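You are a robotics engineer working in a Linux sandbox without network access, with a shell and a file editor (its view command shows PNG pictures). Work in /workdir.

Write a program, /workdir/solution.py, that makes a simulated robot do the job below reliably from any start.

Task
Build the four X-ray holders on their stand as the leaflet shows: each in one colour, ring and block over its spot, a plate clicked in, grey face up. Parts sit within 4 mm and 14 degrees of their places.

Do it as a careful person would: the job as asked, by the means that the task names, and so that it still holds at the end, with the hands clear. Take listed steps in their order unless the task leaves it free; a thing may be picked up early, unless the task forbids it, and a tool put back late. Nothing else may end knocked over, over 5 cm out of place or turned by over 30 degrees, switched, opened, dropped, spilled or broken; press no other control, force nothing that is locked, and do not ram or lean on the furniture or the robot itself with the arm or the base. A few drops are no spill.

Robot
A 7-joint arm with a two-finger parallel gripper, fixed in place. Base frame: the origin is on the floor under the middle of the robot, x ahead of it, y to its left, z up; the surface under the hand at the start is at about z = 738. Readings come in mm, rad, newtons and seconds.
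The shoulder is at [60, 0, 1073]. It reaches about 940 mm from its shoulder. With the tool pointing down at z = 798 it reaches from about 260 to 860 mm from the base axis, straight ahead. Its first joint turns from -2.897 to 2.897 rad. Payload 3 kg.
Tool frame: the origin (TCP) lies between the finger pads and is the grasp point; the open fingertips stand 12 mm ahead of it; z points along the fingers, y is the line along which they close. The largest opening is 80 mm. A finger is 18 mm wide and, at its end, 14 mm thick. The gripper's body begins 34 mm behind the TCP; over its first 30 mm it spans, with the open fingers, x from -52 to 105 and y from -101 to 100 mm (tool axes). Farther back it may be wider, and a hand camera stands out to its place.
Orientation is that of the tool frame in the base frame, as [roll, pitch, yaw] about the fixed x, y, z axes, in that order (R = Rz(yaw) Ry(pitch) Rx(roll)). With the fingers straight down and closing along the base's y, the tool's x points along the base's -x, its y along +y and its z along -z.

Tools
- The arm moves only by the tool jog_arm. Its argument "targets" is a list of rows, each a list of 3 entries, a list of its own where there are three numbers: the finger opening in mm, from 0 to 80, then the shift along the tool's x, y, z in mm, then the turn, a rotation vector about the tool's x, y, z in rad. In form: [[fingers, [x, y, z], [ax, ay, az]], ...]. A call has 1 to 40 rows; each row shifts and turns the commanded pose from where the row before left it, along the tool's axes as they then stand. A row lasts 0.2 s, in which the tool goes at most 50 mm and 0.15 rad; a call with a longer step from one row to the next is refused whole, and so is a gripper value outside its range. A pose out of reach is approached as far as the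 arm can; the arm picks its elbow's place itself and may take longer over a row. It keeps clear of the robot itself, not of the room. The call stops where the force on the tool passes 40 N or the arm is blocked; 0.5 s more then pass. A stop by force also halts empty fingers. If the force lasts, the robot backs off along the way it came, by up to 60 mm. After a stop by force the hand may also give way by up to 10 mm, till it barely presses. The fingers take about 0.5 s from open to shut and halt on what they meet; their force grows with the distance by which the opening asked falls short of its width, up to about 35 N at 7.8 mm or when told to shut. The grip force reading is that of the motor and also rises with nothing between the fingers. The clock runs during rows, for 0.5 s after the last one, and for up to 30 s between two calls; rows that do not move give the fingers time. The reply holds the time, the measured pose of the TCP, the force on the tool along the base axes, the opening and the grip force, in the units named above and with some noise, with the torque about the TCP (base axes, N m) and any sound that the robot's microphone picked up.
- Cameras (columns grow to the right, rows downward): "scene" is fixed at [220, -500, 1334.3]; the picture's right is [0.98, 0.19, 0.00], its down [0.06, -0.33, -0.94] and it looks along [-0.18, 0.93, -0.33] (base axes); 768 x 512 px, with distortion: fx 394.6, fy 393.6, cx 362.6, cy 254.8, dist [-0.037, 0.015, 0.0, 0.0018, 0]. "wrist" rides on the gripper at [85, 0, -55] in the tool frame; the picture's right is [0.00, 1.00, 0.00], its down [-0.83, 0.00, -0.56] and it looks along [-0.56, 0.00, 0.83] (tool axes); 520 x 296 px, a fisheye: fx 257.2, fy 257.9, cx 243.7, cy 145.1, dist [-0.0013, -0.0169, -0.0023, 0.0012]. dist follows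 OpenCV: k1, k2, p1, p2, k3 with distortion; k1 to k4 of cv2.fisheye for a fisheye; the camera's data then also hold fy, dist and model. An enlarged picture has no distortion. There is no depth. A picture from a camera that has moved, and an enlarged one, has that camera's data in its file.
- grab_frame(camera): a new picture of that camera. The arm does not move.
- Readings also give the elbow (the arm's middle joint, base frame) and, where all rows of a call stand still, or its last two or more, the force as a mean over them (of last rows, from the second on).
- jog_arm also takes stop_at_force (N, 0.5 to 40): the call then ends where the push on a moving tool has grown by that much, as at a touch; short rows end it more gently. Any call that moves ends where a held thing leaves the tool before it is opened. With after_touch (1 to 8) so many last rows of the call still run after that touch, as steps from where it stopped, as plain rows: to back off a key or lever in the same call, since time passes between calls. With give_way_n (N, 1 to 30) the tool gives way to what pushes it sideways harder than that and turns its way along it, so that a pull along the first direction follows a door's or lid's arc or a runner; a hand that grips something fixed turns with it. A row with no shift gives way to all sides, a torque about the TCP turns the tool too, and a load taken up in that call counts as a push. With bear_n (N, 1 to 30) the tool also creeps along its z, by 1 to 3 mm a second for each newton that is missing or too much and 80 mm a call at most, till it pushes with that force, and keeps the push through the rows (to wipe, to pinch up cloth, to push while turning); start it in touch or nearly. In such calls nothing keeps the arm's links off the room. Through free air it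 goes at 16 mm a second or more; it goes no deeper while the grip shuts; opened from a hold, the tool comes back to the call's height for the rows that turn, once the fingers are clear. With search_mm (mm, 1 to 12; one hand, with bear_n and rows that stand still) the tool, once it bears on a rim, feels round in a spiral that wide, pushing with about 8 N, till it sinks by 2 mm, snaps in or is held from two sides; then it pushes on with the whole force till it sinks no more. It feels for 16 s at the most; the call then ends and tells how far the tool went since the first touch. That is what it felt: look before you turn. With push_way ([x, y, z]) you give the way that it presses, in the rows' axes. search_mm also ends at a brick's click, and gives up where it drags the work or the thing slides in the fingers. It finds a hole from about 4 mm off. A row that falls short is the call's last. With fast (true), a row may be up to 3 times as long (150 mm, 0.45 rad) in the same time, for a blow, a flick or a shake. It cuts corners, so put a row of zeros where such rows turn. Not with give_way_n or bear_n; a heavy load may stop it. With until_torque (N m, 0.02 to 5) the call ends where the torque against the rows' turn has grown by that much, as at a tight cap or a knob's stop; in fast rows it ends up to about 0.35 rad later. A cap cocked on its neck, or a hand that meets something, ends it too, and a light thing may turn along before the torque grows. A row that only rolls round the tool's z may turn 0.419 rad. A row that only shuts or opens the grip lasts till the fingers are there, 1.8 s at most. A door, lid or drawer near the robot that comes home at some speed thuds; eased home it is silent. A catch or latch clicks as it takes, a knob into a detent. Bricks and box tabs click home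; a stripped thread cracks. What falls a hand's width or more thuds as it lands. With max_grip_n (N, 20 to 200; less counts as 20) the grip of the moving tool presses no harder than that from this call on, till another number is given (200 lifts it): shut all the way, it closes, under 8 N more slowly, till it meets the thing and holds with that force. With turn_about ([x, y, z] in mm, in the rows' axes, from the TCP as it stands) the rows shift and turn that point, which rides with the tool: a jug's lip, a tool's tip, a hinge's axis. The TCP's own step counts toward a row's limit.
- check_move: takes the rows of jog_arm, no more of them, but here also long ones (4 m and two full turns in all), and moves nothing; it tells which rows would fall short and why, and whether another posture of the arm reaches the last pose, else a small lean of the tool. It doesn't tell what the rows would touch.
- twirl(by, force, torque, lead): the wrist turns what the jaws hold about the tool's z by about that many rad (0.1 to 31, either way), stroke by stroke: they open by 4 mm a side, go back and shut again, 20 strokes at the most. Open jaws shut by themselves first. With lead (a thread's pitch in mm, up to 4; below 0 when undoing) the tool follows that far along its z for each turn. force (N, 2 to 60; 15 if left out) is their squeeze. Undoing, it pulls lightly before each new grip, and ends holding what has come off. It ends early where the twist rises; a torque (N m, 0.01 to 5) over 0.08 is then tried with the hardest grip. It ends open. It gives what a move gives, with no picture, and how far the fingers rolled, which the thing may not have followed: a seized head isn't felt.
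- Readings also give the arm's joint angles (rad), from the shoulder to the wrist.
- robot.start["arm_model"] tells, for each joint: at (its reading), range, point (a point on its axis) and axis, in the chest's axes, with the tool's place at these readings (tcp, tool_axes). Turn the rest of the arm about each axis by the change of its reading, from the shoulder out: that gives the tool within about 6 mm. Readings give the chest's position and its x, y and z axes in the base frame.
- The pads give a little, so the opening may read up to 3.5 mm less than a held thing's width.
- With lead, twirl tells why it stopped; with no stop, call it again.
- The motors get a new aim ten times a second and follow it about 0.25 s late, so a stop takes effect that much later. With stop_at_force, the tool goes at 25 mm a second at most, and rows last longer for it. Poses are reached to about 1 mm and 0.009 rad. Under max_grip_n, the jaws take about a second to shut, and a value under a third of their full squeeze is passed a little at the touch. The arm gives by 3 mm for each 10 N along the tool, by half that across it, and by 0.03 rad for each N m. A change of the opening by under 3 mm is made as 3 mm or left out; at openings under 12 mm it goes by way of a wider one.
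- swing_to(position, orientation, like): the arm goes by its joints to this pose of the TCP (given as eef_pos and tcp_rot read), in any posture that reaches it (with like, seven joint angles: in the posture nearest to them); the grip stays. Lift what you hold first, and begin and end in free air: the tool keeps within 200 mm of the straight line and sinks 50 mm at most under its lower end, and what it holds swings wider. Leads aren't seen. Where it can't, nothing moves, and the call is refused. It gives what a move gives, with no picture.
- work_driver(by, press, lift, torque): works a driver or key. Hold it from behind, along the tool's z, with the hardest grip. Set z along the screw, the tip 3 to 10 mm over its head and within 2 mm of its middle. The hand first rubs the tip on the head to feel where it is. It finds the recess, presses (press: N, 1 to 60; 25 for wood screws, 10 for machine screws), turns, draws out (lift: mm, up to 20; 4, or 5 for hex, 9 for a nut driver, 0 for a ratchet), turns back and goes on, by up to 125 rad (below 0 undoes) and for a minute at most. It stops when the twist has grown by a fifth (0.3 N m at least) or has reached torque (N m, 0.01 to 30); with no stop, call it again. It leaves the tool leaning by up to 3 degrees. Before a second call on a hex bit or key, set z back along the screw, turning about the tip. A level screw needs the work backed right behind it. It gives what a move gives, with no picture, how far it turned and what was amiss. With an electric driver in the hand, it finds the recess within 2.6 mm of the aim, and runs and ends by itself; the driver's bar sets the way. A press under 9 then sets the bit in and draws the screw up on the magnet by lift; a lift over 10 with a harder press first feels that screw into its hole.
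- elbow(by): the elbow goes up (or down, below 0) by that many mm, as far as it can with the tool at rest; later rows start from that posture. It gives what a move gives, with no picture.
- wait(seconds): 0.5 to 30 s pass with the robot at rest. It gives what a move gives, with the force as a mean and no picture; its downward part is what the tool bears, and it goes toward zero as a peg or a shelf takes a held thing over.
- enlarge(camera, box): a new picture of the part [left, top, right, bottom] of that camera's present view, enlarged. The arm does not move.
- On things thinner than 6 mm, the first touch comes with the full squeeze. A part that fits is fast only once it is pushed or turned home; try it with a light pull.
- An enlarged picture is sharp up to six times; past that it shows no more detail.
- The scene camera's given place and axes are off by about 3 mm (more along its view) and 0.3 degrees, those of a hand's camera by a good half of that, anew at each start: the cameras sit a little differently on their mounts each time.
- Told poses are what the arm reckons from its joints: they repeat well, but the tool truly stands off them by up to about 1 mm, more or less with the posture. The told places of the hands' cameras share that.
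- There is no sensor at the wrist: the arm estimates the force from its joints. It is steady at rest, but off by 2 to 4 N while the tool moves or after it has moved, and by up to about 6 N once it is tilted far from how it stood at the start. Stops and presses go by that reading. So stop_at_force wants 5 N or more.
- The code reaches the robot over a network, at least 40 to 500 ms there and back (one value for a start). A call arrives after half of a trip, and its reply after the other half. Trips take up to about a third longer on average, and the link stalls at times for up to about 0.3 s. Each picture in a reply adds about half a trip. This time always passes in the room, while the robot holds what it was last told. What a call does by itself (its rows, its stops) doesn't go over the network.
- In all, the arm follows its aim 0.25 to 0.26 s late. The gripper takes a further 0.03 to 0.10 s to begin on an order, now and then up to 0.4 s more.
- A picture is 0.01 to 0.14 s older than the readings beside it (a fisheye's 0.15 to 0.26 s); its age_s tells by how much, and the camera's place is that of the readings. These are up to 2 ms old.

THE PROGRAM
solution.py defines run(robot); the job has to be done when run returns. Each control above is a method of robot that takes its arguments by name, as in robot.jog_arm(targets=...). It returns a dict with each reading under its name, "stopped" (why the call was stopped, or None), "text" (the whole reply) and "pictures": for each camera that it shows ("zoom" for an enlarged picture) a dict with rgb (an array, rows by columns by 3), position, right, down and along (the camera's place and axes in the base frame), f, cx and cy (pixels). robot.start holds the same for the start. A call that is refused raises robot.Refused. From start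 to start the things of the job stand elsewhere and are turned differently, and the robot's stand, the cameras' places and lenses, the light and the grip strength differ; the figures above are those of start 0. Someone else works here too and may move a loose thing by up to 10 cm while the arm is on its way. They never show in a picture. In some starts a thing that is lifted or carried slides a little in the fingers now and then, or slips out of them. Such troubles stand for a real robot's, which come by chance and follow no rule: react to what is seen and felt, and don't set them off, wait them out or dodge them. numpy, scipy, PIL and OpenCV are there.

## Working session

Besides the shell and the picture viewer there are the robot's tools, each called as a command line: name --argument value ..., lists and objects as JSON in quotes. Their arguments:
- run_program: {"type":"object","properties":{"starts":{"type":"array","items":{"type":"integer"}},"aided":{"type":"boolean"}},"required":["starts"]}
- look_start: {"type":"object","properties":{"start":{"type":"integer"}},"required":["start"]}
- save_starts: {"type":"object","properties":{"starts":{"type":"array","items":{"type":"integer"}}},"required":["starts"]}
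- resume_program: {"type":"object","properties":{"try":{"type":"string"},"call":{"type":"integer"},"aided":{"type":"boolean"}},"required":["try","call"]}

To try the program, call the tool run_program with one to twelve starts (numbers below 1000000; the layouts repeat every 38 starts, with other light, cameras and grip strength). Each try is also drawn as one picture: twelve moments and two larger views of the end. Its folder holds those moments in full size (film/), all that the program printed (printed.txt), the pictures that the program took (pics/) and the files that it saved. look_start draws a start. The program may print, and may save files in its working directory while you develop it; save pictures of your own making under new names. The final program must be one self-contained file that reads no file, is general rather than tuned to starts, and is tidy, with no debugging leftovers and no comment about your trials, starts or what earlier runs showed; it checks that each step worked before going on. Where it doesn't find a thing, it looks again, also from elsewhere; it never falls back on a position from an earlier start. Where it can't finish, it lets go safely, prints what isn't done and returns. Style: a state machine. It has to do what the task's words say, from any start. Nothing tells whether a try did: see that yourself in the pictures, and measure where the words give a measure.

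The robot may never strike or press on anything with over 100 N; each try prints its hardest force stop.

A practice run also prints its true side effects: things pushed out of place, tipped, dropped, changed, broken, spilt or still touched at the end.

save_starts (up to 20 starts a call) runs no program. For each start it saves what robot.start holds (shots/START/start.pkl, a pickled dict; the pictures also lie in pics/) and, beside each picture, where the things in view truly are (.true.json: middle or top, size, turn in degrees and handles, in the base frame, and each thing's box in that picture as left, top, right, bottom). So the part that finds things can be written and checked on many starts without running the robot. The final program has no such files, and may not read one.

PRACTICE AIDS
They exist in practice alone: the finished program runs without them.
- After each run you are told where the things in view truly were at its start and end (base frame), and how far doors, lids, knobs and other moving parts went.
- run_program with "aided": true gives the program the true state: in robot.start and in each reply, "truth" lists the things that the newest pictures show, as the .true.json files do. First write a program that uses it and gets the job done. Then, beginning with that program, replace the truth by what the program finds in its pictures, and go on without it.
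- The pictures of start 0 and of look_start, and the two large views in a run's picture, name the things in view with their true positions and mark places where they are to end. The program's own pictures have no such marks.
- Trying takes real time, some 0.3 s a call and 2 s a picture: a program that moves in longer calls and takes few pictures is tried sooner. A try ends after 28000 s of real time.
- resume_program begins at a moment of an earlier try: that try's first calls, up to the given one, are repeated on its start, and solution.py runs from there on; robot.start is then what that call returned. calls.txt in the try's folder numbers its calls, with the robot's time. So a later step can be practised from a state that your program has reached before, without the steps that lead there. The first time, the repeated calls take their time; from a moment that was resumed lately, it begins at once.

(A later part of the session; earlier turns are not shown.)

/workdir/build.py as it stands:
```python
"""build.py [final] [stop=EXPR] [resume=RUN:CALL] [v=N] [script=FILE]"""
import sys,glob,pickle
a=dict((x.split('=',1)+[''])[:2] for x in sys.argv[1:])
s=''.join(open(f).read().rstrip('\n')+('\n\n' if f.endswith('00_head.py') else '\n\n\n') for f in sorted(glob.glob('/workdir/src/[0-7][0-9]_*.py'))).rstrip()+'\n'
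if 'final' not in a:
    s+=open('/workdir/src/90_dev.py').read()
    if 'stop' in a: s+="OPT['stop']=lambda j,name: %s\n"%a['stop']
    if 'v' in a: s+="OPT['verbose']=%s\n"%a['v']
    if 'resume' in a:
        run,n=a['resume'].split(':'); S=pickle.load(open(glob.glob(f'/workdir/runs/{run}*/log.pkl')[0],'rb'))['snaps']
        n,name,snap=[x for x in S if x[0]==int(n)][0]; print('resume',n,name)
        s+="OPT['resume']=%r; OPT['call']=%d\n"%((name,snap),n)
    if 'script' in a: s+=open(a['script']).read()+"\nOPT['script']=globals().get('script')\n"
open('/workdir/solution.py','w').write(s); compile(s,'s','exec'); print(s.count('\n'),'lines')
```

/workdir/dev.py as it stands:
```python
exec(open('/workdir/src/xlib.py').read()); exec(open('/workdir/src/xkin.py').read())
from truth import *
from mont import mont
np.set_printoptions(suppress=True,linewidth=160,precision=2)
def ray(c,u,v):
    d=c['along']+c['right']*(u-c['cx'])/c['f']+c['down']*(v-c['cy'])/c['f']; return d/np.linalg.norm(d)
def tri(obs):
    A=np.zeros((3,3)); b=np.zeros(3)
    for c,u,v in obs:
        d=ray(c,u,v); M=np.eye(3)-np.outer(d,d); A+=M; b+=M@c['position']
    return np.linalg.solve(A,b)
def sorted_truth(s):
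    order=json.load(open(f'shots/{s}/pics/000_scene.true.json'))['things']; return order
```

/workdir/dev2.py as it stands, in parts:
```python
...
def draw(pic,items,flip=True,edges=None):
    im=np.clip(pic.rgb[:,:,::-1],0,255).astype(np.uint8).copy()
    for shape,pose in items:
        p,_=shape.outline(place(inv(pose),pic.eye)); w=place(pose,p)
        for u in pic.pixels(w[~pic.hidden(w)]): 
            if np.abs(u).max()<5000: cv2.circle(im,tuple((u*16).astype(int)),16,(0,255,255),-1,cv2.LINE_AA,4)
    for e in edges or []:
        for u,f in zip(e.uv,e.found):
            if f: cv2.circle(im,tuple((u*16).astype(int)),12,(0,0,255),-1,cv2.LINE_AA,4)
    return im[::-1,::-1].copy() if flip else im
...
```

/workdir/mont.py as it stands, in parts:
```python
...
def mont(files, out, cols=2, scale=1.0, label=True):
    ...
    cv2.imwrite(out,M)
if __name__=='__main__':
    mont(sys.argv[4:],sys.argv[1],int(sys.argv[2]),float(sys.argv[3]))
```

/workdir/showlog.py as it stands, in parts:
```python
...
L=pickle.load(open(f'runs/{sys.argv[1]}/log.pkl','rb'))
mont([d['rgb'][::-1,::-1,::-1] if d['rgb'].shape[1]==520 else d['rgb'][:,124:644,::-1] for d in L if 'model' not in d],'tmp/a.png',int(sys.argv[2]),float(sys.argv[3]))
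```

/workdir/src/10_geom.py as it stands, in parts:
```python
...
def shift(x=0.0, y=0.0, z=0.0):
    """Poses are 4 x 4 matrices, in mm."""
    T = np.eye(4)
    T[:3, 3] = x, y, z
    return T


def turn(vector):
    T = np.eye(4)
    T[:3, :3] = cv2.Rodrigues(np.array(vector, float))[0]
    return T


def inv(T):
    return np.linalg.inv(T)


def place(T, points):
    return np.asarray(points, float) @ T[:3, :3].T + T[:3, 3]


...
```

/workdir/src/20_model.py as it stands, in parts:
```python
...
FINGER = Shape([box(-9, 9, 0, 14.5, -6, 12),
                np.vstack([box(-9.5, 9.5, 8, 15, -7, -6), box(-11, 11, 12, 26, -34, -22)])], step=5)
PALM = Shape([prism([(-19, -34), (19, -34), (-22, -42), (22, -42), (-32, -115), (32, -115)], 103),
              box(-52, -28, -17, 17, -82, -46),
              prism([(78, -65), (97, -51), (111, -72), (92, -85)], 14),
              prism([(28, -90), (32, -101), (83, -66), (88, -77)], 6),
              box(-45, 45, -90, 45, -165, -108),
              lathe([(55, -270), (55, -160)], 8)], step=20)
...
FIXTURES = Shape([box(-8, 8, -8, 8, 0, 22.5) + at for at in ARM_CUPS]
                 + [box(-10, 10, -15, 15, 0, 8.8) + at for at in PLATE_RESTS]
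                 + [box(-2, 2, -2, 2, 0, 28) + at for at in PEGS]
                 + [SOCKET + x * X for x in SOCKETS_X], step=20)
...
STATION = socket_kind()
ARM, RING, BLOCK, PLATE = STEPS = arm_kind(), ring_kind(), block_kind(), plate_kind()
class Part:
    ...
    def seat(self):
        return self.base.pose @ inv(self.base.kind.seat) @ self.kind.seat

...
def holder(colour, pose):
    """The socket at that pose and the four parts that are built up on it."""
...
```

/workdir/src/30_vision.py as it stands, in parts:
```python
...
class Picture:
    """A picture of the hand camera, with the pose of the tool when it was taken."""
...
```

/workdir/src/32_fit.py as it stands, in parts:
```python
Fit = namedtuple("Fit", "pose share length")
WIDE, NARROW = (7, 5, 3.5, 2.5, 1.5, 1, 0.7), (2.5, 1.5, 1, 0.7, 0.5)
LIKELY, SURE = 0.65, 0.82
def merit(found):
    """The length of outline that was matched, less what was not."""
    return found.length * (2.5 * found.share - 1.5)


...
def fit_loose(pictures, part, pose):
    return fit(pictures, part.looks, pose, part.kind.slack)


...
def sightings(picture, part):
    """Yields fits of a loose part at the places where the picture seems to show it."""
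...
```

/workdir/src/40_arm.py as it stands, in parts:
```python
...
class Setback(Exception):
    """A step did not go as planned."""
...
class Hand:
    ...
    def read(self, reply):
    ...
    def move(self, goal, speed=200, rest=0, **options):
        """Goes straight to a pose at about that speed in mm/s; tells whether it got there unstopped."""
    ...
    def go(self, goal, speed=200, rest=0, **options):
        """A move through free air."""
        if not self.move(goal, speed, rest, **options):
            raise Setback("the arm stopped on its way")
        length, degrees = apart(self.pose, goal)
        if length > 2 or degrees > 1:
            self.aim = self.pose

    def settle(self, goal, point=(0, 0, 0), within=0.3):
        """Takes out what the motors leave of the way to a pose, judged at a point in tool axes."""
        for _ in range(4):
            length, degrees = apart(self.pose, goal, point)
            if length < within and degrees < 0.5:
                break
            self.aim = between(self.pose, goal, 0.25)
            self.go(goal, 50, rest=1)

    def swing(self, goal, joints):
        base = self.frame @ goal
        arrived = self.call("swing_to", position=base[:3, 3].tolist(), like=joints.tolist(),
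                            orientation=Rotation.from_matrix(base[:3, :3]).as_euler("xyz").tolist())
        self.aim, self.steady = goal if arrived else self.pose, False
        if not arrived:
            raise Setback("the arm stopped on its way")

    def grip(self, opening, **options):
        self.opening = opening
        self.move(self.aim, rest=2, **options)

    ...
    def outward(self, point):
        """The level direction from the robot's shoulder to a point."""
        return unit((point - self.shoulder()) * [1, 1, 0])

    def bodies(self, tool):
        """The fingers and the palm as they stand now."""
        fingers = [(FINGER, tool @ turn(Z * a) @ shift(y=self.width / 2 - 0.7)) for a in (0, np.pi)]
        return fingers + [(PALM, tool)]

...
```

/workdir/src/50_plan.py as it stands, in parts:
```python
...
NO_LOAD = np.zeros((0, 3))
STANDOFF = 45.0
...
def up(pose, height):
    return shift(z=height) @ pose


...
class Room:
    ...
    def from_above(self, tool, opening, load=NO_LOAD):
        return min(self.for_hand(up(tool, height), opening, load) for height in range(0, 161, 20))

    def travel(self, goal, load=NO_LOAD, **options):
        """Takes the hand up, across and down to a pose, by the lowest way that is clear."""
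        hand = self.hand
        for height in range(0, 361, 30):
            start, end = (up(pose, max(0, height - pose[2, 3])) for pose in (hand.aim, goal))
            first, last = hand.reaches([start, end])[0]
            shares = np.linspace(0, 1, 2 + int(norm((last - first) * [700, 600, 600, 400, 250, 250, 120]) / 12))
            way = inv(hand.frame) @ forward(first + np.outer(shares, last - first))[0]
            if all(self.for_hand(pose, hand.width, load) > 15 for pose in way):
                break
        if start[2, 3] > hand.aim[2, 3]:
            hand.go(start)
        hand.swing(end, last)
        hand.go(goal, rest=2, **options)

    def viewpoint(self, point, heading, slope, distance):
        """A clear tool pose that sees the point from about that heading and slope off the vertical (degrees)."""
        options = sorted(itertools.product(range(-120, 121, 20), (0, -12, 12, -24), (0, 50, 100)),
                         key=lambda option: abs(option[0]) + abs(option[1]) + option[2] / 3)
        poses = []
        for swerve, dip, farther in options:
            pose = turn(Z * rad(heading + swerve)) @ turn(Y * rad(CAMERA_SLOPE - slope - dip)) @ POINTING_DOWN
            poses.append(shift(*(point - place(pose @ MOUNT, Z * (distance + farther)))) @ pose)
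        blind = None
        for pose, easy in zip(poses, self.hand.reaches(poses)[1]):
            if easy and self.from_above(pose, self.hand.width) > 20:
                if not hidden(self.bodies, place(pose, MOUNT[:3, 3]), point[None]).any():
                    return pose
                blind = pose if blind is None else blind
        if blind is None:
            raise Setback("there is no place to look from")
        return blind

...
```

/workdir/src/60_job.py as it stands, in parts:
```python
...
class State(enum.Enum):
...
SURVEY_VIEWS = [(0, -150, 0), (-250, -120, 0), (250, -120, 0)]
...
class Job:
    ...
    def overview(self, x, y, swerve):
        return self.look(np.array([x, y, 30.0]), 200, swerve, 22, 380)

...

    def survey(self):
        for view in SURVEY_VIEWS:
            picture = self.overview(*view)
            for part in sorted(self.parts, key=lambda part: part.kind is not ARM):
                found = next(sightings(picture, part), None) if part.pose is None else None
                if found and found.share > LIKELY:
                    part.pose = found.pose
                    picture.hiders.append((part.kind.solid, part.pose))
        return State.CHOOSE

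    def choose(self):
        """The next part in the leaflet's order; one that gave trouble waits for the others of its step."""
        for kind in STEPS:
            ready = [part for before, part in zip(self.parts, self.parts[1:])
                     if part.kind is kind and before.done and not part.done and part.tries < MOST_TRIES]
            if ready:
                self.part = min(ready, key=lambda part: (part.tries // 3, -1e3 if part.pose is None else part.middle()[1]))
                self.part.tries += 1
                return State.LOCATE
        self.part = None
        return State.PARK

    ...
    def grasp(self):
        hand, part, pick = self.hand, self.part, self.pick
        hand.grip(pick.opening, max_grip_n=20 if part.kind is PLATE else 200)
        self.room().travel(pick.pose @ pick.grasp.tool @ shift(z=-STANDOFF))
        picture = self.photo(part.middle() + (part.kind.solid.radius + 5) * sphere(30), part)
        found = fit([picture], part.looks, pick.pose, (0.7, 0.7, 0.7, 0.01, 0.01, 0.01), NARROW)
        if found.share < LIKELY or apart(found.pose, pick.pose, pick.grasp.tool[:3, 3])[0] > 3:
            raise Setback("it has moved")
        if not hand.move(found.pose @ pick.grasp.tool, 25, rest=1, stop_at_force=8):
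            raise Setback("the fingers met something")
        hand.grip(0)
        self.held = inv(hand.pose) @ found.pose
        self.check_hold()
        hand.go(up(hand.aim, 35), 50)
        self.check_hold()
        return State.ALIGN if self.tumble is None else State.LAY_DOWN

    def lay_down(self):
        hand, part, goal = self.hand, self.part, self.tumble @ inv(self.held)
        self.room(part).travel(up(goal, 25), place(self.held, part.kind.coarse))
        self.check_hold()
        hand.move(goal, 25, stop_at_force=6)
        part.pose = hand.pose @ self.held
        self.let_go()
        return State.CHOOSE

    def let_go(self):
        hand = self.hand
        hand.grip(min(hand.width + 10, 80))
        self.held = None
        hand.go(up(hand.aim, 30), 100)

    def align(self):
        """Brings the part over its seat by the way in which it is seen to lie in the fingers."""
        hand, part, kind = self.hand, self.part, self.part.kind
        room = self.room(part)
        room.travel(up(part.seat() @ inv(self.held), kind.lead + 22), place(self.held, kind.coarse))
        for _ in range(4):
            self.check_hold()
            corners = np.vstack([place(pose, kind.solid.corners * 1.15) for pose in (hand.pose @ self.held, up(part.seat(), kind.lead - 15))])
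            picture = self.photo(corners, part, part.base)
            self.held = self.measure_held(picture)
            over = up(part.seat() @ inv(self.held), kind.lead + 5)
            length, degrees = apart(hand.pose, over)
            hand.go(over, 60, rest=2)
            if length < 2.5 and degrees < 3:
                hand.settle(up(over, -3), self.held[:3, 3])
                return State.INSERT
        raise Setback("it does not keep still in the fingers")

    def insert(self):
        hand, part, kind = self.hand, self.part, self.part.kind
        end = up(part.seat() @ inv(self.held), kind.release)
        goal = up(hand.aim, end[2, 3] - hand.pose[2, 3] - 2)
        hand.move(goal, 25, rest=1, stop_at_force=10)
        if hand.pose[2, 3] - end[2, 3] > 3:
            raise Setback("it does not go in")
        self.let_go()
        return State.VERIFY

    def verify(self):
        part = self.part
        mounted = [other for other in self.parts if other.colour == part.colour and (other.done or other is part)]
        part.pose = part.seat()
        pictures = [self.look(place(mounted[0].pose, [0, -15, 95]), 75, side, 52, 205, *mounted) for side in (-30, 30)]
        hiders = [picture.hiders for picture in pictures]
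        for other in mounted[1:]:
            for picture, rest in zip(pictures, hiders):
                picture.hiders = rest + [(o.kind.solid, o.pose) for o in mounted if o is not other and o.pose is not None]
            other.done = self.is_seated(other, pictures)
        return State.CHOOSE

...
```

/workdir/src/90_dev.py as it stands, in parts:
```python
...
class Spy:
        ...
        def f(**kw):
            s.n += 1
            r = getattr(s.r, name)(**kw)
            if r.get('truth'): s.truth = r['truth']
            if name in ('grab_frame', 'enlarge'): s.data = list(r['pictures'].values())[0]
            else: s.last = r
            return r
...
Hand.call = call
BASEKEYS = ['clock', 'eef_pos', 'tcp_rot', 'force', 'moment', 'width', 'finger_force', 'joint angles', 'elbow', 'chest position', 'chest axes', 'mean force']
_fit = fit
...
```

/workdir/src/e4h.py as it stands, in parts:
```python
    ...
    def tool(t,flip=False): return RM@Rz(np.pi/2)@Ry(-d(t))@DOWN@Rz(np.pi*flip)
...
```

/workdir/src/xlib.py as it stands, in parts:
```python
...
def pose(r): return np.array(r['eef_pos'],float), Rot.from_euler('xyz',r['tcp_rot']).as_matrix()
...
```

```bash
cd /workdir && grep -v "joints allow" runs/009_start0/printed.txt | head -70; grep -B3 -A6 "^ALIGN" runs/009_start0/printed.txt | cut -c1-100
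cat > show.py <<'EOF'
"""show.py RUN idx,idx,... [cols] [scale] [raw]"""
import sys
from dev2 import *
def load(run): return pickle.load(open(glob.glob(f'/workdir/runs/{run}*/log.pkl')[0],'rb'))
KINDS={k.name:k for k in STEPS+(STATION,)}
def parts_of(s):
    parts=[p for k,c,T,d,t in s['parts'] if k=='socket' for p in holder(c,np.array(T))]
    for p,(k,c,T,d,t) in zip(parts,s['parts']): p.pose,p.done,p.tries=None if T is None else np.array(T),d,t
    return parts
def pic_of(e,without=None):
    d=dict(e['data']); d['rgb']=cv2.imdecode(d['rgb'],1)
    p=Picture(d,inv(e['frame']),e['mount'],e['white'])
    p.hiders=[(FINGER,p.tool@turn(Z*a)@shift(y=e['width']/2-0.7)) for a in (0,np.pi)]+[(PALM,p.tool)]
    p.raw=d['rgb']
    if without is not None: p.hiders+=[(FIXTURES,np.eye(4))]+[(q.kind.solid,q.pose) for q in parts_of(e['snap']) if q.pose is not None and (q.colour+' '+q.kind.name) not in without]
    return p
def show(L,idx,cols=3,scale=1,raw=False,out='tmp/a.png'):
    ims=[]
    for i in idx:
        e=L[i]; p=pic_of(e); best={}
        for k,c,T,sh,n in e['fits']:
            if k in KINDS and ((k,c) not in best or merit(Fit(T,sh,n))>merit(best[k,c])): best[k,c]=Fit(T,sh,n)
        p.rgb=p.raw
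        im=draw(p,[] if raw else [(s,f.pose) for (k,c),f in best.items() for s,_ in KINDS[k].looks if f.share>0.2])
        cv2.putText(im,'%d #%d %s'%(i,e['n'],e['state']),(4,16),0,0.55,(0,0,255),2)
        ims.append(im)
    mont(ims,out,cols,scale)
if __name__=='__main__':
    a=sys.argv; idx=[j for x in a[2].split(',') for j in (range(int(x.split('-')[0]),int(x.split('-')[1])+1) if '-' in x else [int(x)])]
    show(load(a[1])['log'],idx,int(a[3]) if len(a)>3 else 3,float(a[4]) if len(a)>4 else 1,len(a)>5)
EOF
sed -i 's/w\[~pic.hidden(w)\]/w[~hidden(pic.hiders,pic.eye,w)]/' dev2.py
sed -i "s/'chest axes', 'mean force'\]/'chest axes', 'mean force', \"joints allow a turn about the tool's z of\"]/" src/90_dev.py
./py show.py 009 1-14,16 5 0.62
```

```text
FIND_STAND  calls 0-4 t4 cpu 0.1
CALIBRATE  calls 4-16 t20 cpu 0.5
    fit teal stand pics [2] x1 share 0.99 n408 [-1.61  0.57  1.85] r[0.  0.  0.2]
SURVEY  calls 16-25 t41 cpu 11.2
    fit teal arm pics [6] x4 share 0.91 n162 [ -50.09 -132.78    0.01] r[ 0.2  0.1 -0. ]
    fit orange arm pics [6] x4 share 0.82 n135 [ -50.27 -207.7     0.04] r[ 0.3  0.3 -0. ]
    fit purple arm pics [6] x4 share 0.91 n162 [-114.89 -133.12   -0.08] r[-0.1  0.1 -0. ]
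    fit green arm pics [6] x4 share 0.94 n139 [-115.16 -207.78    0.03] r[0.2 0.2 0. ]
    fit teal ring pics [6] x8 share 0.72 n112 [217.56  -1.74  16.67] r[  2.4   0.1 -29.7]
    fit label plate pics [6] x10 share 1.00 n154 [  39.87 -212.84   10.42] r[ 0. -0. -0.]
    fit orange ring pics [6] x16 share 0.75 n106 [-308.3   -19.09    2.22] r[  1.1   0.4 150.1]
    fit orange block pics [6] x7 share 0.90 n248 [ 169.54 -145.87    4.78] r[25.2 19.2 70.9]
    fit purple ring pics [6] x8 share 0.52 n201 [-237.7  -185.17   10.07] r[-5.2 90.4 12.1]
    fit purple block pics [6] x8 share 0.82 n268 [-223.7  -178.91    4.2 ] r[28.9 -1.1  2.6]
    fit green ring pics [6] x6 share 0.92 n201 [-248.47 -100.26    1.02] r[ -0.3  -0.4 124.5]
    fit green block pics [7] x8 share 0.85 n271 [-283.6  -171.39    4.69] r[ 26.1 -11.8 -41.3]
    fit teal block pics [8] x8 share 0.77 n269 [ 292.12 -229.27    6.99] r[ 44.6 147.1 -61. ]
    fit purple ring pics [8] x4 share 0.74 n208 [375.71 -61.92  -1.01] r[ -16.7    5.4 -132.7]
LOCATE the green holder's arm calls 25-31 t52 cpu 0.2
    fit green arm pics [9, 10] x1 share 0.99 n331 [-114.85 -208.03   -0.73] r[-0.  0.  0.]
    TRUTH [-114.2 -208.8   61.2] tilt 0 mine [-114.8 -208.    61.8]
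PLAN the green holder's arm calls 31-31 t52 cpu 2.0
    pick cost 2.8 opening 18 tilt 18 pad [  0.   0. 112.] dir [ 0.    0.31 -0.95] tumble False
GRASP the green holder's arm calls 31-38 t65 cpu 0.1
    fit green arm pics [11] x1 share 0.98 n174 [-114.85 -208.09   -0.7 ] r[-0.  0.  0.]
ALIGN the green holder's arm calls 38-49 t78 cpu 0.4
    fit green arm pics [12] x1 share 0.98 n180 [116.56   0.17  71.56] r[-0.2 -0.  -0.2]
    fit green arm pics [13] x1 share 0.99 n180 [116.64   0.71  55.24] r[ 0.5 -0.  -0.2]
    held vs grasp [ 0.03  0.88 -0.01] r[ 0.6 -0.  -0. ] seat [117.   0.  14.] r[0. 0. 0.] now [116.48  -0.45  51.53] r[ 0.   0.3 -0.1]
    TRUTH [118.    0.1 113.2] tilt 1 mine [116.8  -0.5 114. ]
INSERT the green holder's arm calls 49-50 t80 cpu 0.0
INSERT, the green holder's arm: it does not go in
RECOVER the green holder's arm calls 50-52 t83 cpu 0.0
LOCATE the green holder's arm calls 52-58 t91 cpu 0.7
    fit green arm pics [14, 15] x1 share 0.18 n328 [-114.68 -207.21   -2.09] r[ 1.8 -0.1 -0. ]
    fit green arm pics [15] x9 share 0.00 n0 [ -50. -133.    0.] r[0. 0. 0.]
    TRUTH [118.8  -0.6  75.2] tilt 0 mine None
SEARCH the green holder's arm calls 58-79 t120 cpu 2.1
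    fit green arm pics [16] x4 share 0.46 n82 [-115.2  -133.1    -0.05] r[ 0.   0.2 -0. ]
    fit green arm pics [17] x4 share 0.50 n85 [ -49.93 -207.68   -0.24] r[ 0.  -0.7 -0. ]
    fit green arm pics [18] x9 share 0.70 n128 [ 94.5   75.33 -32.93] r[34.9  4.7 16.3]
    fit green arm pics [19, 20] x1 share 0.26 n372 [ 94.07  74.83 -32.45] r[35.1  5.8 16.6]
    fit green arm pics [20] x9 share 0.00 n0 [-115. -208.    0.] r[0. 0. 0.]
    fit green arm pics [21] x4 share 0.49 n93 [-115.1  -132.98   -0.19] r[ 0.   0.4 -0. ]
    fit green arm pics [22] x4 share 0.50 n82 [-114.6  -133.01   -0.  ] r[ 0.  -0.2  0. ]
    TRUTH [118.8  -0.6  75.2] tilt 0 mine None
SEARCH, the green holder's arm: there is no place to look from
RECOVER the green holder's arm calls 79-81 t123 cpu 0.0
LOCATE the green holder's arm calls 81-81 t123 cpu 0.0
    TRUTH [118.8  -0.6  75.2] tilt 0 mine None
SEARCH the green holder's arm calls 81-114 t163 cpu 3.8
    fit green arm pics [23] x4 share 0.46 n82 [-115.14 -133.09   -0.02] r[-0.   0.1 -0. ]
    fit green arm pics [24] x4 share 0.48 n108 [ -50.05 -132.82   -0.14] r[ 0.3 -0.2 -0. ]
    fit green arm pics [25] x9 share 0.79 n125 [ 95.8   75.01 -32.93] r[34.9  4.5 15.4]
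    fit green arm pics [26, 27] x1 share 0.25 n359 [ 95.84  74.88 -32.39] r[35.1  5.  15.5]
    fit green arm pics [27] x9 share 0.00 n0 [-115. -208.    0.] r[0. 0. 0.]
    fit green arm pics [28] x4 share 0.48 n96 [-115.1  -133.01   -0.2 ] r[ 0.   0.4 -0. ]
    fit green arm pics [29] x9 share 0.68 n144 [126.8    9.42 -10.23] r[ 36.1  77.2 109.9]
    fit green arm pics [30, 31] x1 share 0.21 n333 [126.44   9.71 -10.21] r[ 35.5  77.9 110.2]
    fit green arm pics [31] x9 share 0.00 n0 [-115. -208.    0.] r[0. 0. 0.]
    fit green arm pics [32, 33] x1 share 0.23 n329 [125.48   9.16  17.52] r[ 51.8 110.2  86. ]
    fit green arm pics [33] x9 share 0.00 n0 [-115. -208.    0.] r[0. 0. 0.]
    TRUTH [118.8  -0.6  75.2] tilt 0 mine None
SEARCH, the green holder's arm: there is no place to look from
STOPPED by dev
frame [654.0512, 531.005, 748.8086, 0.0, 0.0001, -0.7803] mount [1.6212, 0.7213, -0.7925, 0.0005, 0.001, -0.0005]
    #47 jog_arm t75.9 at [117.2  -0.4 167. ] F[1.1 1.3 0.3] w4.0  ["joints allow a turn about the to
    #48 jog_arm t76.9 at [117.1  -1.3 166.6] F[ 2.6  0.9 -0.3] w4.0  ["joints allow a turn about the
    #49 jog_arm t78.0 at [117.   -1.2 166.4] F[ 2.5  0.8 -0.3] w4.0  ["joints allow a turn about the
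ALIGN the green holder's arm calls 38-49 t78 cpu 0.4
    fit green arm pics [12] x1 share 0.98 n180 [116.56   0.17  71.56] r[-0.2 -0.  -0.2]
    fit green arm pics [13] x1 share 0.99 n180 [116.64   0.71  55.24] r[ 0.5 -0.  -0.2]
    held vs grasp [ 0.03  0.88 -0.01] r[ 0.6 -0.  -0. ] seat [117.   0.  14.] r[0. 0. 0.] now [116.4
    TRUTH [118.    0.1 113.2] tilt 1 mine [116.8  -0.5 114. ]
    #50 jog_arm t80.2 at [117.8  -0.6 140.4] F[ 2.5 -0.9 -0.4] w4.0 stopped in row 8: the force on t
INSERT the green holder's arm calls 49-50 t80 cpu 0.0
```

View /workdir/tmp/a.png

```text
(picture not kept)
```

```bash
cd /workdir && grep -E "^    #(4[0-9]|5[0-2]) " runs/009_start0/printed.txt | cut -c1-260; cat src/60_job.py | sed -n 25,140p
```

```text
    #41 jog_arm t70.6 at [116.8  -0.9 186.6] F[ 2.7  0.4 -0.2] w4.0  ["joints allow a turn about the tool's z of: [2.618, -3.665]"]
    #43 jog_arm t72.3 at [116.4  -1.  170. ] F[ 1.1 -0.2  1.7] w4.0  ["joints allow a turn about the tool's z of: [2.618, -3.665]"]
    #45 jog_arm t73.8 at [116.5  -0.9 169.9] F[ 1.9 -0.1  2.4] w4.0  ["joints allow a turn about the tool's z of: [2.618, -3.665]"]
    #46 jog_arm t74.9 at [117.2  -0.2 167. ] F[2.2 1.5 0. ] w4.0  ["joints allow a turn about the tool's z of: [2.618, -3.665]"]
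    #47 jog_arm t75.9 at [117.2  -0.4 167. ] F[1.1 1.3 0.3] w4.0  ["joints allow a turn about the tool's z of: [2.618, -3.665]"]
    #48 jog_arm t76.9 at [117.1  -1.3 166.6] F[ 2.6  0.9 -0.3] w4.0  ["joints allow a turn about the tool's z of: [2.618, -3.665]"]
    #49 jog_arm t78.0 at [117.   -1.2 166.4] F[ 2.5  0.8 -0.3] w4.0  ["joints allow a turn about the tool's z of: [2.618, -3.665]"]
    #50 jog_arm t80.2 at [117.8  -0.6 140.4] F[ 2.5 -0.9 -0.4] w4.0 stopped in row 8: the force on the tool changed by as much as was asked; the commanded pose now lies on the row's line, as far along as the tool got ["joints allow a turn about the tool's z of
    #51 jog_arm t81.5 at [117.   -0.8 141.4] F[ 1.1 -0.4 -0.2] w13.9  ["joints allow a turn about the tool's z of: [2.618, -3.665]"]
    #52 jog_arm t82.7 at [116.9  -0.5 190.9] F[ 0.8 -0.1  0.8] w13.9  ["joints allow a turn about the tool's z of: [2.618, -3.665]"]
SURVEY_VIEWS = [(0, -150, 0), (-250, -120, 0), (250, -120, 0)]
SEARCH_VIEWS = SURVEY_VIEWS + [(0, -20, 50), (0, -120, -50), (380, 60, 0), (-420, -150, 0), (440, -180, 0), (-200, 60, 0)]


class Job:
    """The state machine. Each state is a method that returns the next state or raises Setback."""

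    def __init__(self, robot):
        self.hand = Hand(robot)
        self.parts = []
        self.part = self.pick = self.tumble = self.held = None
        self.setbacks = 0

    def run(self):
        state = State.FIND_STAND
        while state is not State.DONE:
            try:
                state = getattr(self, state.name.lower())()
            except Setback as setback:
                print(f"{state.name}, {self.part or 'the stand'}: {setback}")
                self.setbacks += 1
                state = State.DONE if state is State.PARK else State.PARK if self.setbacks > 60 else State.RECOVER
        missing = [str(part) for part in self.parts if not part.done] if self.parts else ["all: no stand was found"]
        print("Not done: " + "; ".join(missing) if missing else "All four holders are built.")

    # ---- looking

    def room(self, *without):
        return Room(self.hand, [part for part in self.parts if part.pose is not None and part not in without])

    def photo(self, points, *without):
        picture = self.hand.photo(points)
        picture.hiders += self.room(*without).bodies
        return picture

    def look(self, point, size, swerve, slope, distance, *without):
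        """A picture of what lies within size of a point, taken from swerve degrees beside the robot's side."""
        outward = self.hand.outward(point)
        room = self.room()
        room.bodies = self.room(*without).bodies
        room.travel(room.viewpoint(point, np.degrees(np.arctan2(outward[1], outward[0])) + swerve, slope, distance))
        return self.photo(point + size * sphere(30), *without)

    def overview(self, x, y, swerve):
        return self.look(np.array([x, y, 30.0]), 200, swerve, 22, 380)

    def measure(self, part, swerve):
        """Finds a loose part at or near its known place, from two sides; tells whether it is there."""
        kind = part.kind
        slope = 48 if kind is ARM and part.pose[2, 2] > 0.7 else 28
        pictures = [self.look(part.middle(), kind.solid.radius + 22, swerve + side, slope, 220, part) for side in (-25, 25)]
        found = fit_loose(pictures, part, part.pose)
        if found.share < SURE:
            others = [fit_loose(pictures, part, seen.pose) for seen in sightings(pictures[1], part)]
            found = max([found] + others, key=merit)
        part.pose = found.pose if found.share > LIKELY else None
        return part.pose is not None

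    def measure_held(self, picture):
        """The pose of the part in the tool's axes; it may have slid or swung between the fingers."""
        part, pads = self.part, picture.tool @ shift(z=PAD_MIDDLE)
        best = None
        for swing, slide in sorted(itertools.product(range(-60, 61, 6), (0, 6, 12)), key=lambda s: abs(s[0]) + s[1]):
            guess = up(pads @ turn(Y * rad(swing)) @ shift(z=-PAD_MIDDLE) @ self.held, -slide)
            found = fit([picture], part.looks, guess, IN_HAND, WIDE[1:] + (0.5,), pads)
            best = found if best is None or merit(found) > merit(best) else best
            if best.share > SURE:
                break
        if best.share < LIKELY:
            raise Setback("it does not show in the fingers")
        return inv(picture.tool) @ best.pose

    def check_hold(self):
        if not -3 < self.hand.width - self.pick.grasp.width < 2:
            raise Setback("it is not in the fingers")

    def is_seated(self, part, pictures):
        """Measures the part near its seat and tells whether it sits there."""
        kind = part.kind
        found = fit_seated(pictures, part)
        if found.share < SURE:
            higher = [fit_loose(pictures, part, up(part.seat(), height)) for height in np.arange(0, kind.lead + 5, 7)]
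            found = max([found] + higher, key=merit)
        part.pose = found.pose if found.share > LIKELY else None
        length, degrees = apart(found.pose, part.seat())
        return found.share > LIKELY and length < (1.3 if kind is PLATE else 2.5) and degrees < 9

    # ---- the states

    def find_stand(self):
        hand = self.hand
        picture = hand.photo()
        coloured = np.argwhere(sum(picture.likeness(colour) for colour in ("teal", "purple", "green")) > 0.6)
        toward = np.median(picture.at_height(coloured[:, ::-1], SURFACE_Z), 0) if len(coloured) > 50 else hand.pose[:3, 3]
        for swerve in rad([0, -25, 25, -50, 50, -75, 75]):
            pose = turn(Z * (np.arctan2(toward[1], toward[0]) + swerve)) @ shift(520, 0, SURFACE_Z + 310) @ POINTING_DOWN
            hand.swing(pose, hand.reaches(pose)[0][0])
            guess = guess_stand(hand.photo(), SURFACE_Z + 25)
            if guess:
                hand.work_in(guess[0])
                self.parts = [part for x, colour in zip(SOCKETS_X, guess[1]) for part in holder(colour, shift(x))]
                return State.CALIBRATE
        return State.DONE

    def calibrate(self):
        """Measures the stand from three sides, and with it the camera's true place on the hand."""
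        hand, sockets = self.hand, [part for part in self.parts if part.kind is STATION]
        looks = [(shape, socket.colour) for shape, socket in zip(STATIONS, sockets)]
        pictures = []
        for swerve, slope, distance in ((0, 35, 380), (-65, 40, 380), (0, 20, 300), (65, 40, 380)):
            pictures.append(self.look(np.array([0, -30, 30.0]), 155, swerve, slope, distance, *sockets))
            pictures[-1].hiders = hand.bodies(pictures[-1].tool)
        rough = fit(pictures[:1], looks, np.eye(4), (20, 20, 20, 0.001, 0.001, 0.1), (20, 14, 10) + WIDE, np.eye(4))
        found, mount = fit_mount(pictures, looks, rough.pose)
        if found.share < 0.5:
            hand.work_in(np.eye(4))
```

```bash
cd /workdir && python3 - <<'EOF'
p='/workdir/src/40_arm.py'; s=open(p).read()
a=s.index('    def settle'); b=s.index('    def swing')
s=s[:a]+'''    def creep(self, goal, point):
        """Sinks to a pose in steps; each takes out the sideways error that is left at a point in tool axes."""
        for left in (4.5, 3, 1.5, 0):
            error = place(goal, point) - place(self.pose, point)
            self.go(shift(*error * [0.8, 0.8, 1] + left * Z) @ self.aim, 50, rest=1)

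    def sink(self, depth, force, speed):
        """Goes straight down by that depth, or till the push has grown by that force."""
        return self.move(shift(z=-depth) @ self.aim, speed, rest=1, stop_at_force=force)

'''+s[b:]
open(p,'w').write(s)
p='/workdir/src/60_job.py'; s=open(p).read()
s=s.replace('''        outward = self.hand.outward(point)
        room = self.room()
''','''        outward = self.hand.outward(point)
        room = self.room()
''')
s=s.replace('''+ swerve, slope, distance))
        return self.photo''','''+ swerve, slope, distance), 80)
        return self.photo''')
a=s.index('    def survey'); b=s.index('    def choose')
s=s[:a]+'''    def survey(self):
        """Notes roughly where all parts lie, so that the hand keeps clear of them."""
        pictures = [self.overview(*view) for view in SURVEY_VIEWS]
        for part in (part for kind in STEPS for part in self.parts if part.kind is kind):
            best = NO_FIT
            for seen in (seen for picture in pictures for seen in sightings(picture, part)):
                best = max(best, fit_loose(pictures, part, seen.pose), key=merit)
                if best.share > SURE:
                    break
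            part.pose = best.pose
            for picture in pictures:
                picture.hiders = self.hand.bodies(picture.tool) + self.room().bodies
        return State.CHOOSE

'''+s[b:]
s=s.replace("SURVEY_VIEWS = [(0, -150, 0), (-250, -120, 0), (250, -120, 0)]","SURVEY_VIEWS = [(-250, -120, 0), (250, -120, 0), (0, -150, 0)]")
s=s.replace('''        hand.grip(pick.opening, max_grip_n=20 if part.kind is PLATE else 200)
        self.room().travel(pick.pose @ pick.grasp.tool @ shift(z=-STANDOFF))
''','''        self.room().travel(pick.pose @ pick.grasp.tool @ shift(z=-STANDOFF), pick.opening)
''')
s=s.replace("        hand.grip(0)\n","        hand.grip(0, max_grip_n=20 if part.kind is PLATE else 200)\n")
s=s.replace("travel(up(goal, 25), place","travel(up(goal, 25), 0, place").replace("kind.lead + 22), place","kind.lead + 22), 0, place")
s=s.replace("kind.lead + 5)\n            length","kind.lead + 8)\n            length").replace("hand.settle(up(over, -3), self.held[:3, 3])","hand.creep(up(over, -6), self.held[:3, 3])")
s=s.replace('''            hand.go(over, 60, rest=2)
            if length < 2.5 and degrees < 3:
                hand.creep(up(over, -6), self.held[:3, 3])
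                return State.INSERT
''','''            if length < 3 and degrees < 1.5:
                hand.creep(up(over, -6), self.held[:3, 3])
                return State.INSERT
            hand.go(over, 60, rest=2)
''')
a=s.index('    def insert'); b=s.index('    def verify')
s=s[:a]+'''    def insert(self):
        hand, part, kind = self.hand, self.part, self.part.kind
        end = up(part.seat() @ inv(self.held), kind.release)[2, 3]
        for force, speed in ((8, 20), (10, 20), (16, 12), (24, 10)):
            hand.sink(hand.pose[2, 3] - end + force / 3, force, speed)
            if hand.pose[2, 3] - end < 2:
                self.let_go()
                return State.VERIFY
        raise Setback("it does not go in")

'''+s[b:]
s=s.replace('''        hand = self.hand
        hand.grip(min(hand.width + 10, 80))
        hand.move(up(hand.aim, 50), 100)
''','''        hand = self.hand
        if self.held is not None:
            self.part.pose = hand.pose @ self.held
        hand.grip(min(hand.width + 10, 80))
        hand.move(up(hand.aim, 50), 100)
''')
open(p,'w').write(s)
p='/workdir/src/32_fit.py'; s=open(p).read()
s=s.replace('''WIDE, NARROW =''','''NO_FIT = Fit(None, 0, 0)
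WIDE, NARROW =''')
open(p,'w').write(s)
p='/workdir/src/50_plan.py'; s=open(p).read()
s=s.replace('def travel(self, goal, load=NO_LOAD, **options):','def travel(self, goal, opening, load=NO_LOAD):')
s=s.replace('''        hand.swing(end, last)
        hand.go(goal, rest=2, **options)''','''        hand.swing(end, last)
        hand.opening = opening
        hand.go(goal, rest=3)''')
s=s.replace("self.from_above(pose, self.hand.width) > 20","self.from_above(pose, 80) > 20")
open(p,'w').write(s)
EOF
python3 build.py "stop=name=='LOCATE' and j.part.kind is PLATE or j.setbacks>1"
```

```text
1463 lines
```

run_program --starts '[0]' --aided true

```text
start 0: the program ran to its end; ended at 313 s after 199 calls; force stops 0; side effects: none; picture: runs/010_start0/film.png
truly, at the start (base frame, mm): teal collared arm middle [525.0, 470.0, 810.0], turned -45.0 degrees; teal aiming ring middle [789.0, 370.0, 757.0], turned -45.0 degrees; teal holder block middle [669.0, 149.0, 749.0], turned -69.0 degrees; orange collared arm middle [473.0, 417.0, 810.0], turned -45.0 degrees; orange aiming ring middle [461.0, 748.0, 757.0], turned -38.0 degrees; orange holder block middle [689.0, 277.0, 754.0], turned 27.0 degrees; purple collared arm middle [479.0, 516.0, 810.0], turned -45.0 degrees; purple aiming ring middle [884.0, 251.0, 753.0], turned -177.0 degrees; purple holder block middle [347.0, 537.0, 754.0], turned -41.0 degrees; green collared arm middle [426.0, 463.0, 810.0], turned -45.0 degrees; green aiming ring middle [438.0, 629.0, 757.0], turned 81.0 degrees; green holder block middle [300.0, 608.0, 754.0], turned -87.0 degrees; sleeved plate middle [589.0, 407.0, 758.0], turned -45.0 degrees; sleeved plate middle [533.0, 350.0, 758.0], turned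 -45.0 degrees; sleeved plate middle [643.0, 354.0, 758.0], turned -45.0 degrees; sleeved plate middle [586.0, 297.0, 758.0], turned -45.0 degrees
truly, at the end (base frame, mm): teal collared arm middle [572.0, 612.0, 824.0], turned -45.0 degrees; teal aiming ring middle [789.0, 370.0, 757.0], turned -45.0 degrees; teal holder block middle [669.0, 149.0, 749.0], turned -69.0 degrees; orange collared arm middle [627.0, 557.0, 824.0], turned -45.0 degrees; orange aiming ring middle [461.0, 748.0, 757.0], turned -38.0 degrees; orange holder block middle [689.0, 277.0, 754.0], turned 27.0 degrees; purple collared arm middle [682.0, 502.0, 824.0], turned -45.0 degrees; purple aiming ring middle [884.0, 251.0, 753.0], turned -177.0 degrees; purple holder block middle [347.0, 537.0, 754.0], turned -41.0 degrees; green collared arm middle [737.0, 447.0, 824.0], turned -45.0 degrees; green aiming ring middle [716.0, 425.0, 822.0], turned -45.0 degrees; green holder block middle [300.0, 608.0, 754.0], turned -87.0 degrees; sleeved plate middle [589.0, 407.0, 758.0], turned -45.0 degrees; sleeved plate middle [533.0, 350.0, 758.0], turned -45.0 degrees; sleeved plate middle [643.0, 354.0, 758.0], turned -45.0 degrees; sleeved plate middle [586.0, 297.0, 758.0], turned -45.0 degrees
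311 [-116.96   -0.1    13.95] r[0.2 0.1 0. ]
    TRUTH [-115.5   -0.3   75.3] tilt 0 mine [-116.8   -0.3   76.5]
LOCATE the green holder's ring calls 153-159 t252 cpu 0.2
    fit green ring pics [37, 38] x1 share 0.97 n413 [-249.06 -100.02   -1.06] r[  0.5  -0.3 125.2]
    TRUTH [-222.7  -82.5    8.3] tilt 0 mine [-224.1  -82.5    7.9]
PLAN the green holder's ring calls 159-159 t252 cpu 0.6
    pick cost 4.9 opening 26 tilt 18 pad [ 0.   1.5 16.5] dir [ 0.    0.31 -0.95] tumble False
GRASP the green holder's ring calls 159-165 t264 cpu 0.2
    fit green ring pics [39] x1 share 1.00 n211 [-249.04 -100.34   -0.8 ] r[  0.4  -0.2 125.3]
ALIGN the green holder's ring calls 165-175 t276 cpu 0.3
    fit green ring pics [40] x1 share 0.93 n190 [117.46  -0.47 161.01] r[0.6 0.3 0.7]
    fit green ring pics [41] x1 share 0.94 n191 [117.69  -0.   147.23] r[0.2 0.3 0.1]
    held vs grasp [-0.24 -0.32  0.45] r[0.4 0.2 0.4] seat [117.27  -0.11  67.44] r[ 0.1  0.2 -0. ] now [116.82   0.47 140.25] r[0.1 0.3 0.2]
    TRUTH [117.  -30.4 149.4] tilt 1 mine [117.  -30.  149.2]
    #176 jog_arm t279.4 at [117.4   1.2 110.5] F[1.6 1.5 0.1] w11.5  
    #177 jog_arm t280.8 at [117.4   1.2 110.5] F[2.  1.5 0.2] w21.4  
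    #178 jog_arm t281.9 at [117.6   1.8 140.2] F[ 1.8  1.3 -0.5] w21.4  
INSERT the green holder's ring calls 175-178 t282 cpu 0.0
VERIFY the green holder's ring calls 178-185 t292 cpu 0.3
    fit green arm pics [42, 43] x1 share 0.93 n195 [117.07  -0.16  13.95] r[ 0.6  0.1 -0. ]
    fit green ring pics [42, 43] x1 share 0.96 n415 [117.21  -0.3   66.96] r[ 2.9  0.1 -0.2]
    TRUTH [118.4 -31.9  73.4] tilt 3 mine [117.1 -31.2  74.4]
LOCATE the purple holder's ring calls 185-191 t300 cpu 0.2
    fit purple ring pics [44, 45] x1 share 0.94 n404 [379.87 -57.12  -8.93] r[ -14.1    6.1 -132. ]
    TRUTH [360.2 -37.3   4.4] tilt 12 mine [359.9 -36.5   4.6]
PLAN the purple holder's ring calls 191-191 t300 cpu 2.9
PLAN, the purple holder's ring: there is no room to grip it
RECOVER the purple holder's ring calls 191-193 t306 cpu 0.0
LOCATE the teal holder's ring calls 193-199 t313 cpu 0.3
    fit teal ring pics [46, 47] x1 share 0.97 n432 [208.33  12.15  -0.4 ] r[ 0.1 -0.1  0. ]
    TRUTH [209.  -19.6   8.4] tilt 0 mine [208.3 -18.3   8.5]
PLAN the teal holder's ring calls 199-199 t313 cpu 3.6
PLAN, the teal holder's ring: there is no room to grip it
STOPPED by dev
frame [654.2726, 530.9609, 748.6494, 0.0, 0.0, -0.7806] mount [1.4808, 0.7815, -0.6846, 0.0006, 0.0007, -0.0003]
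```

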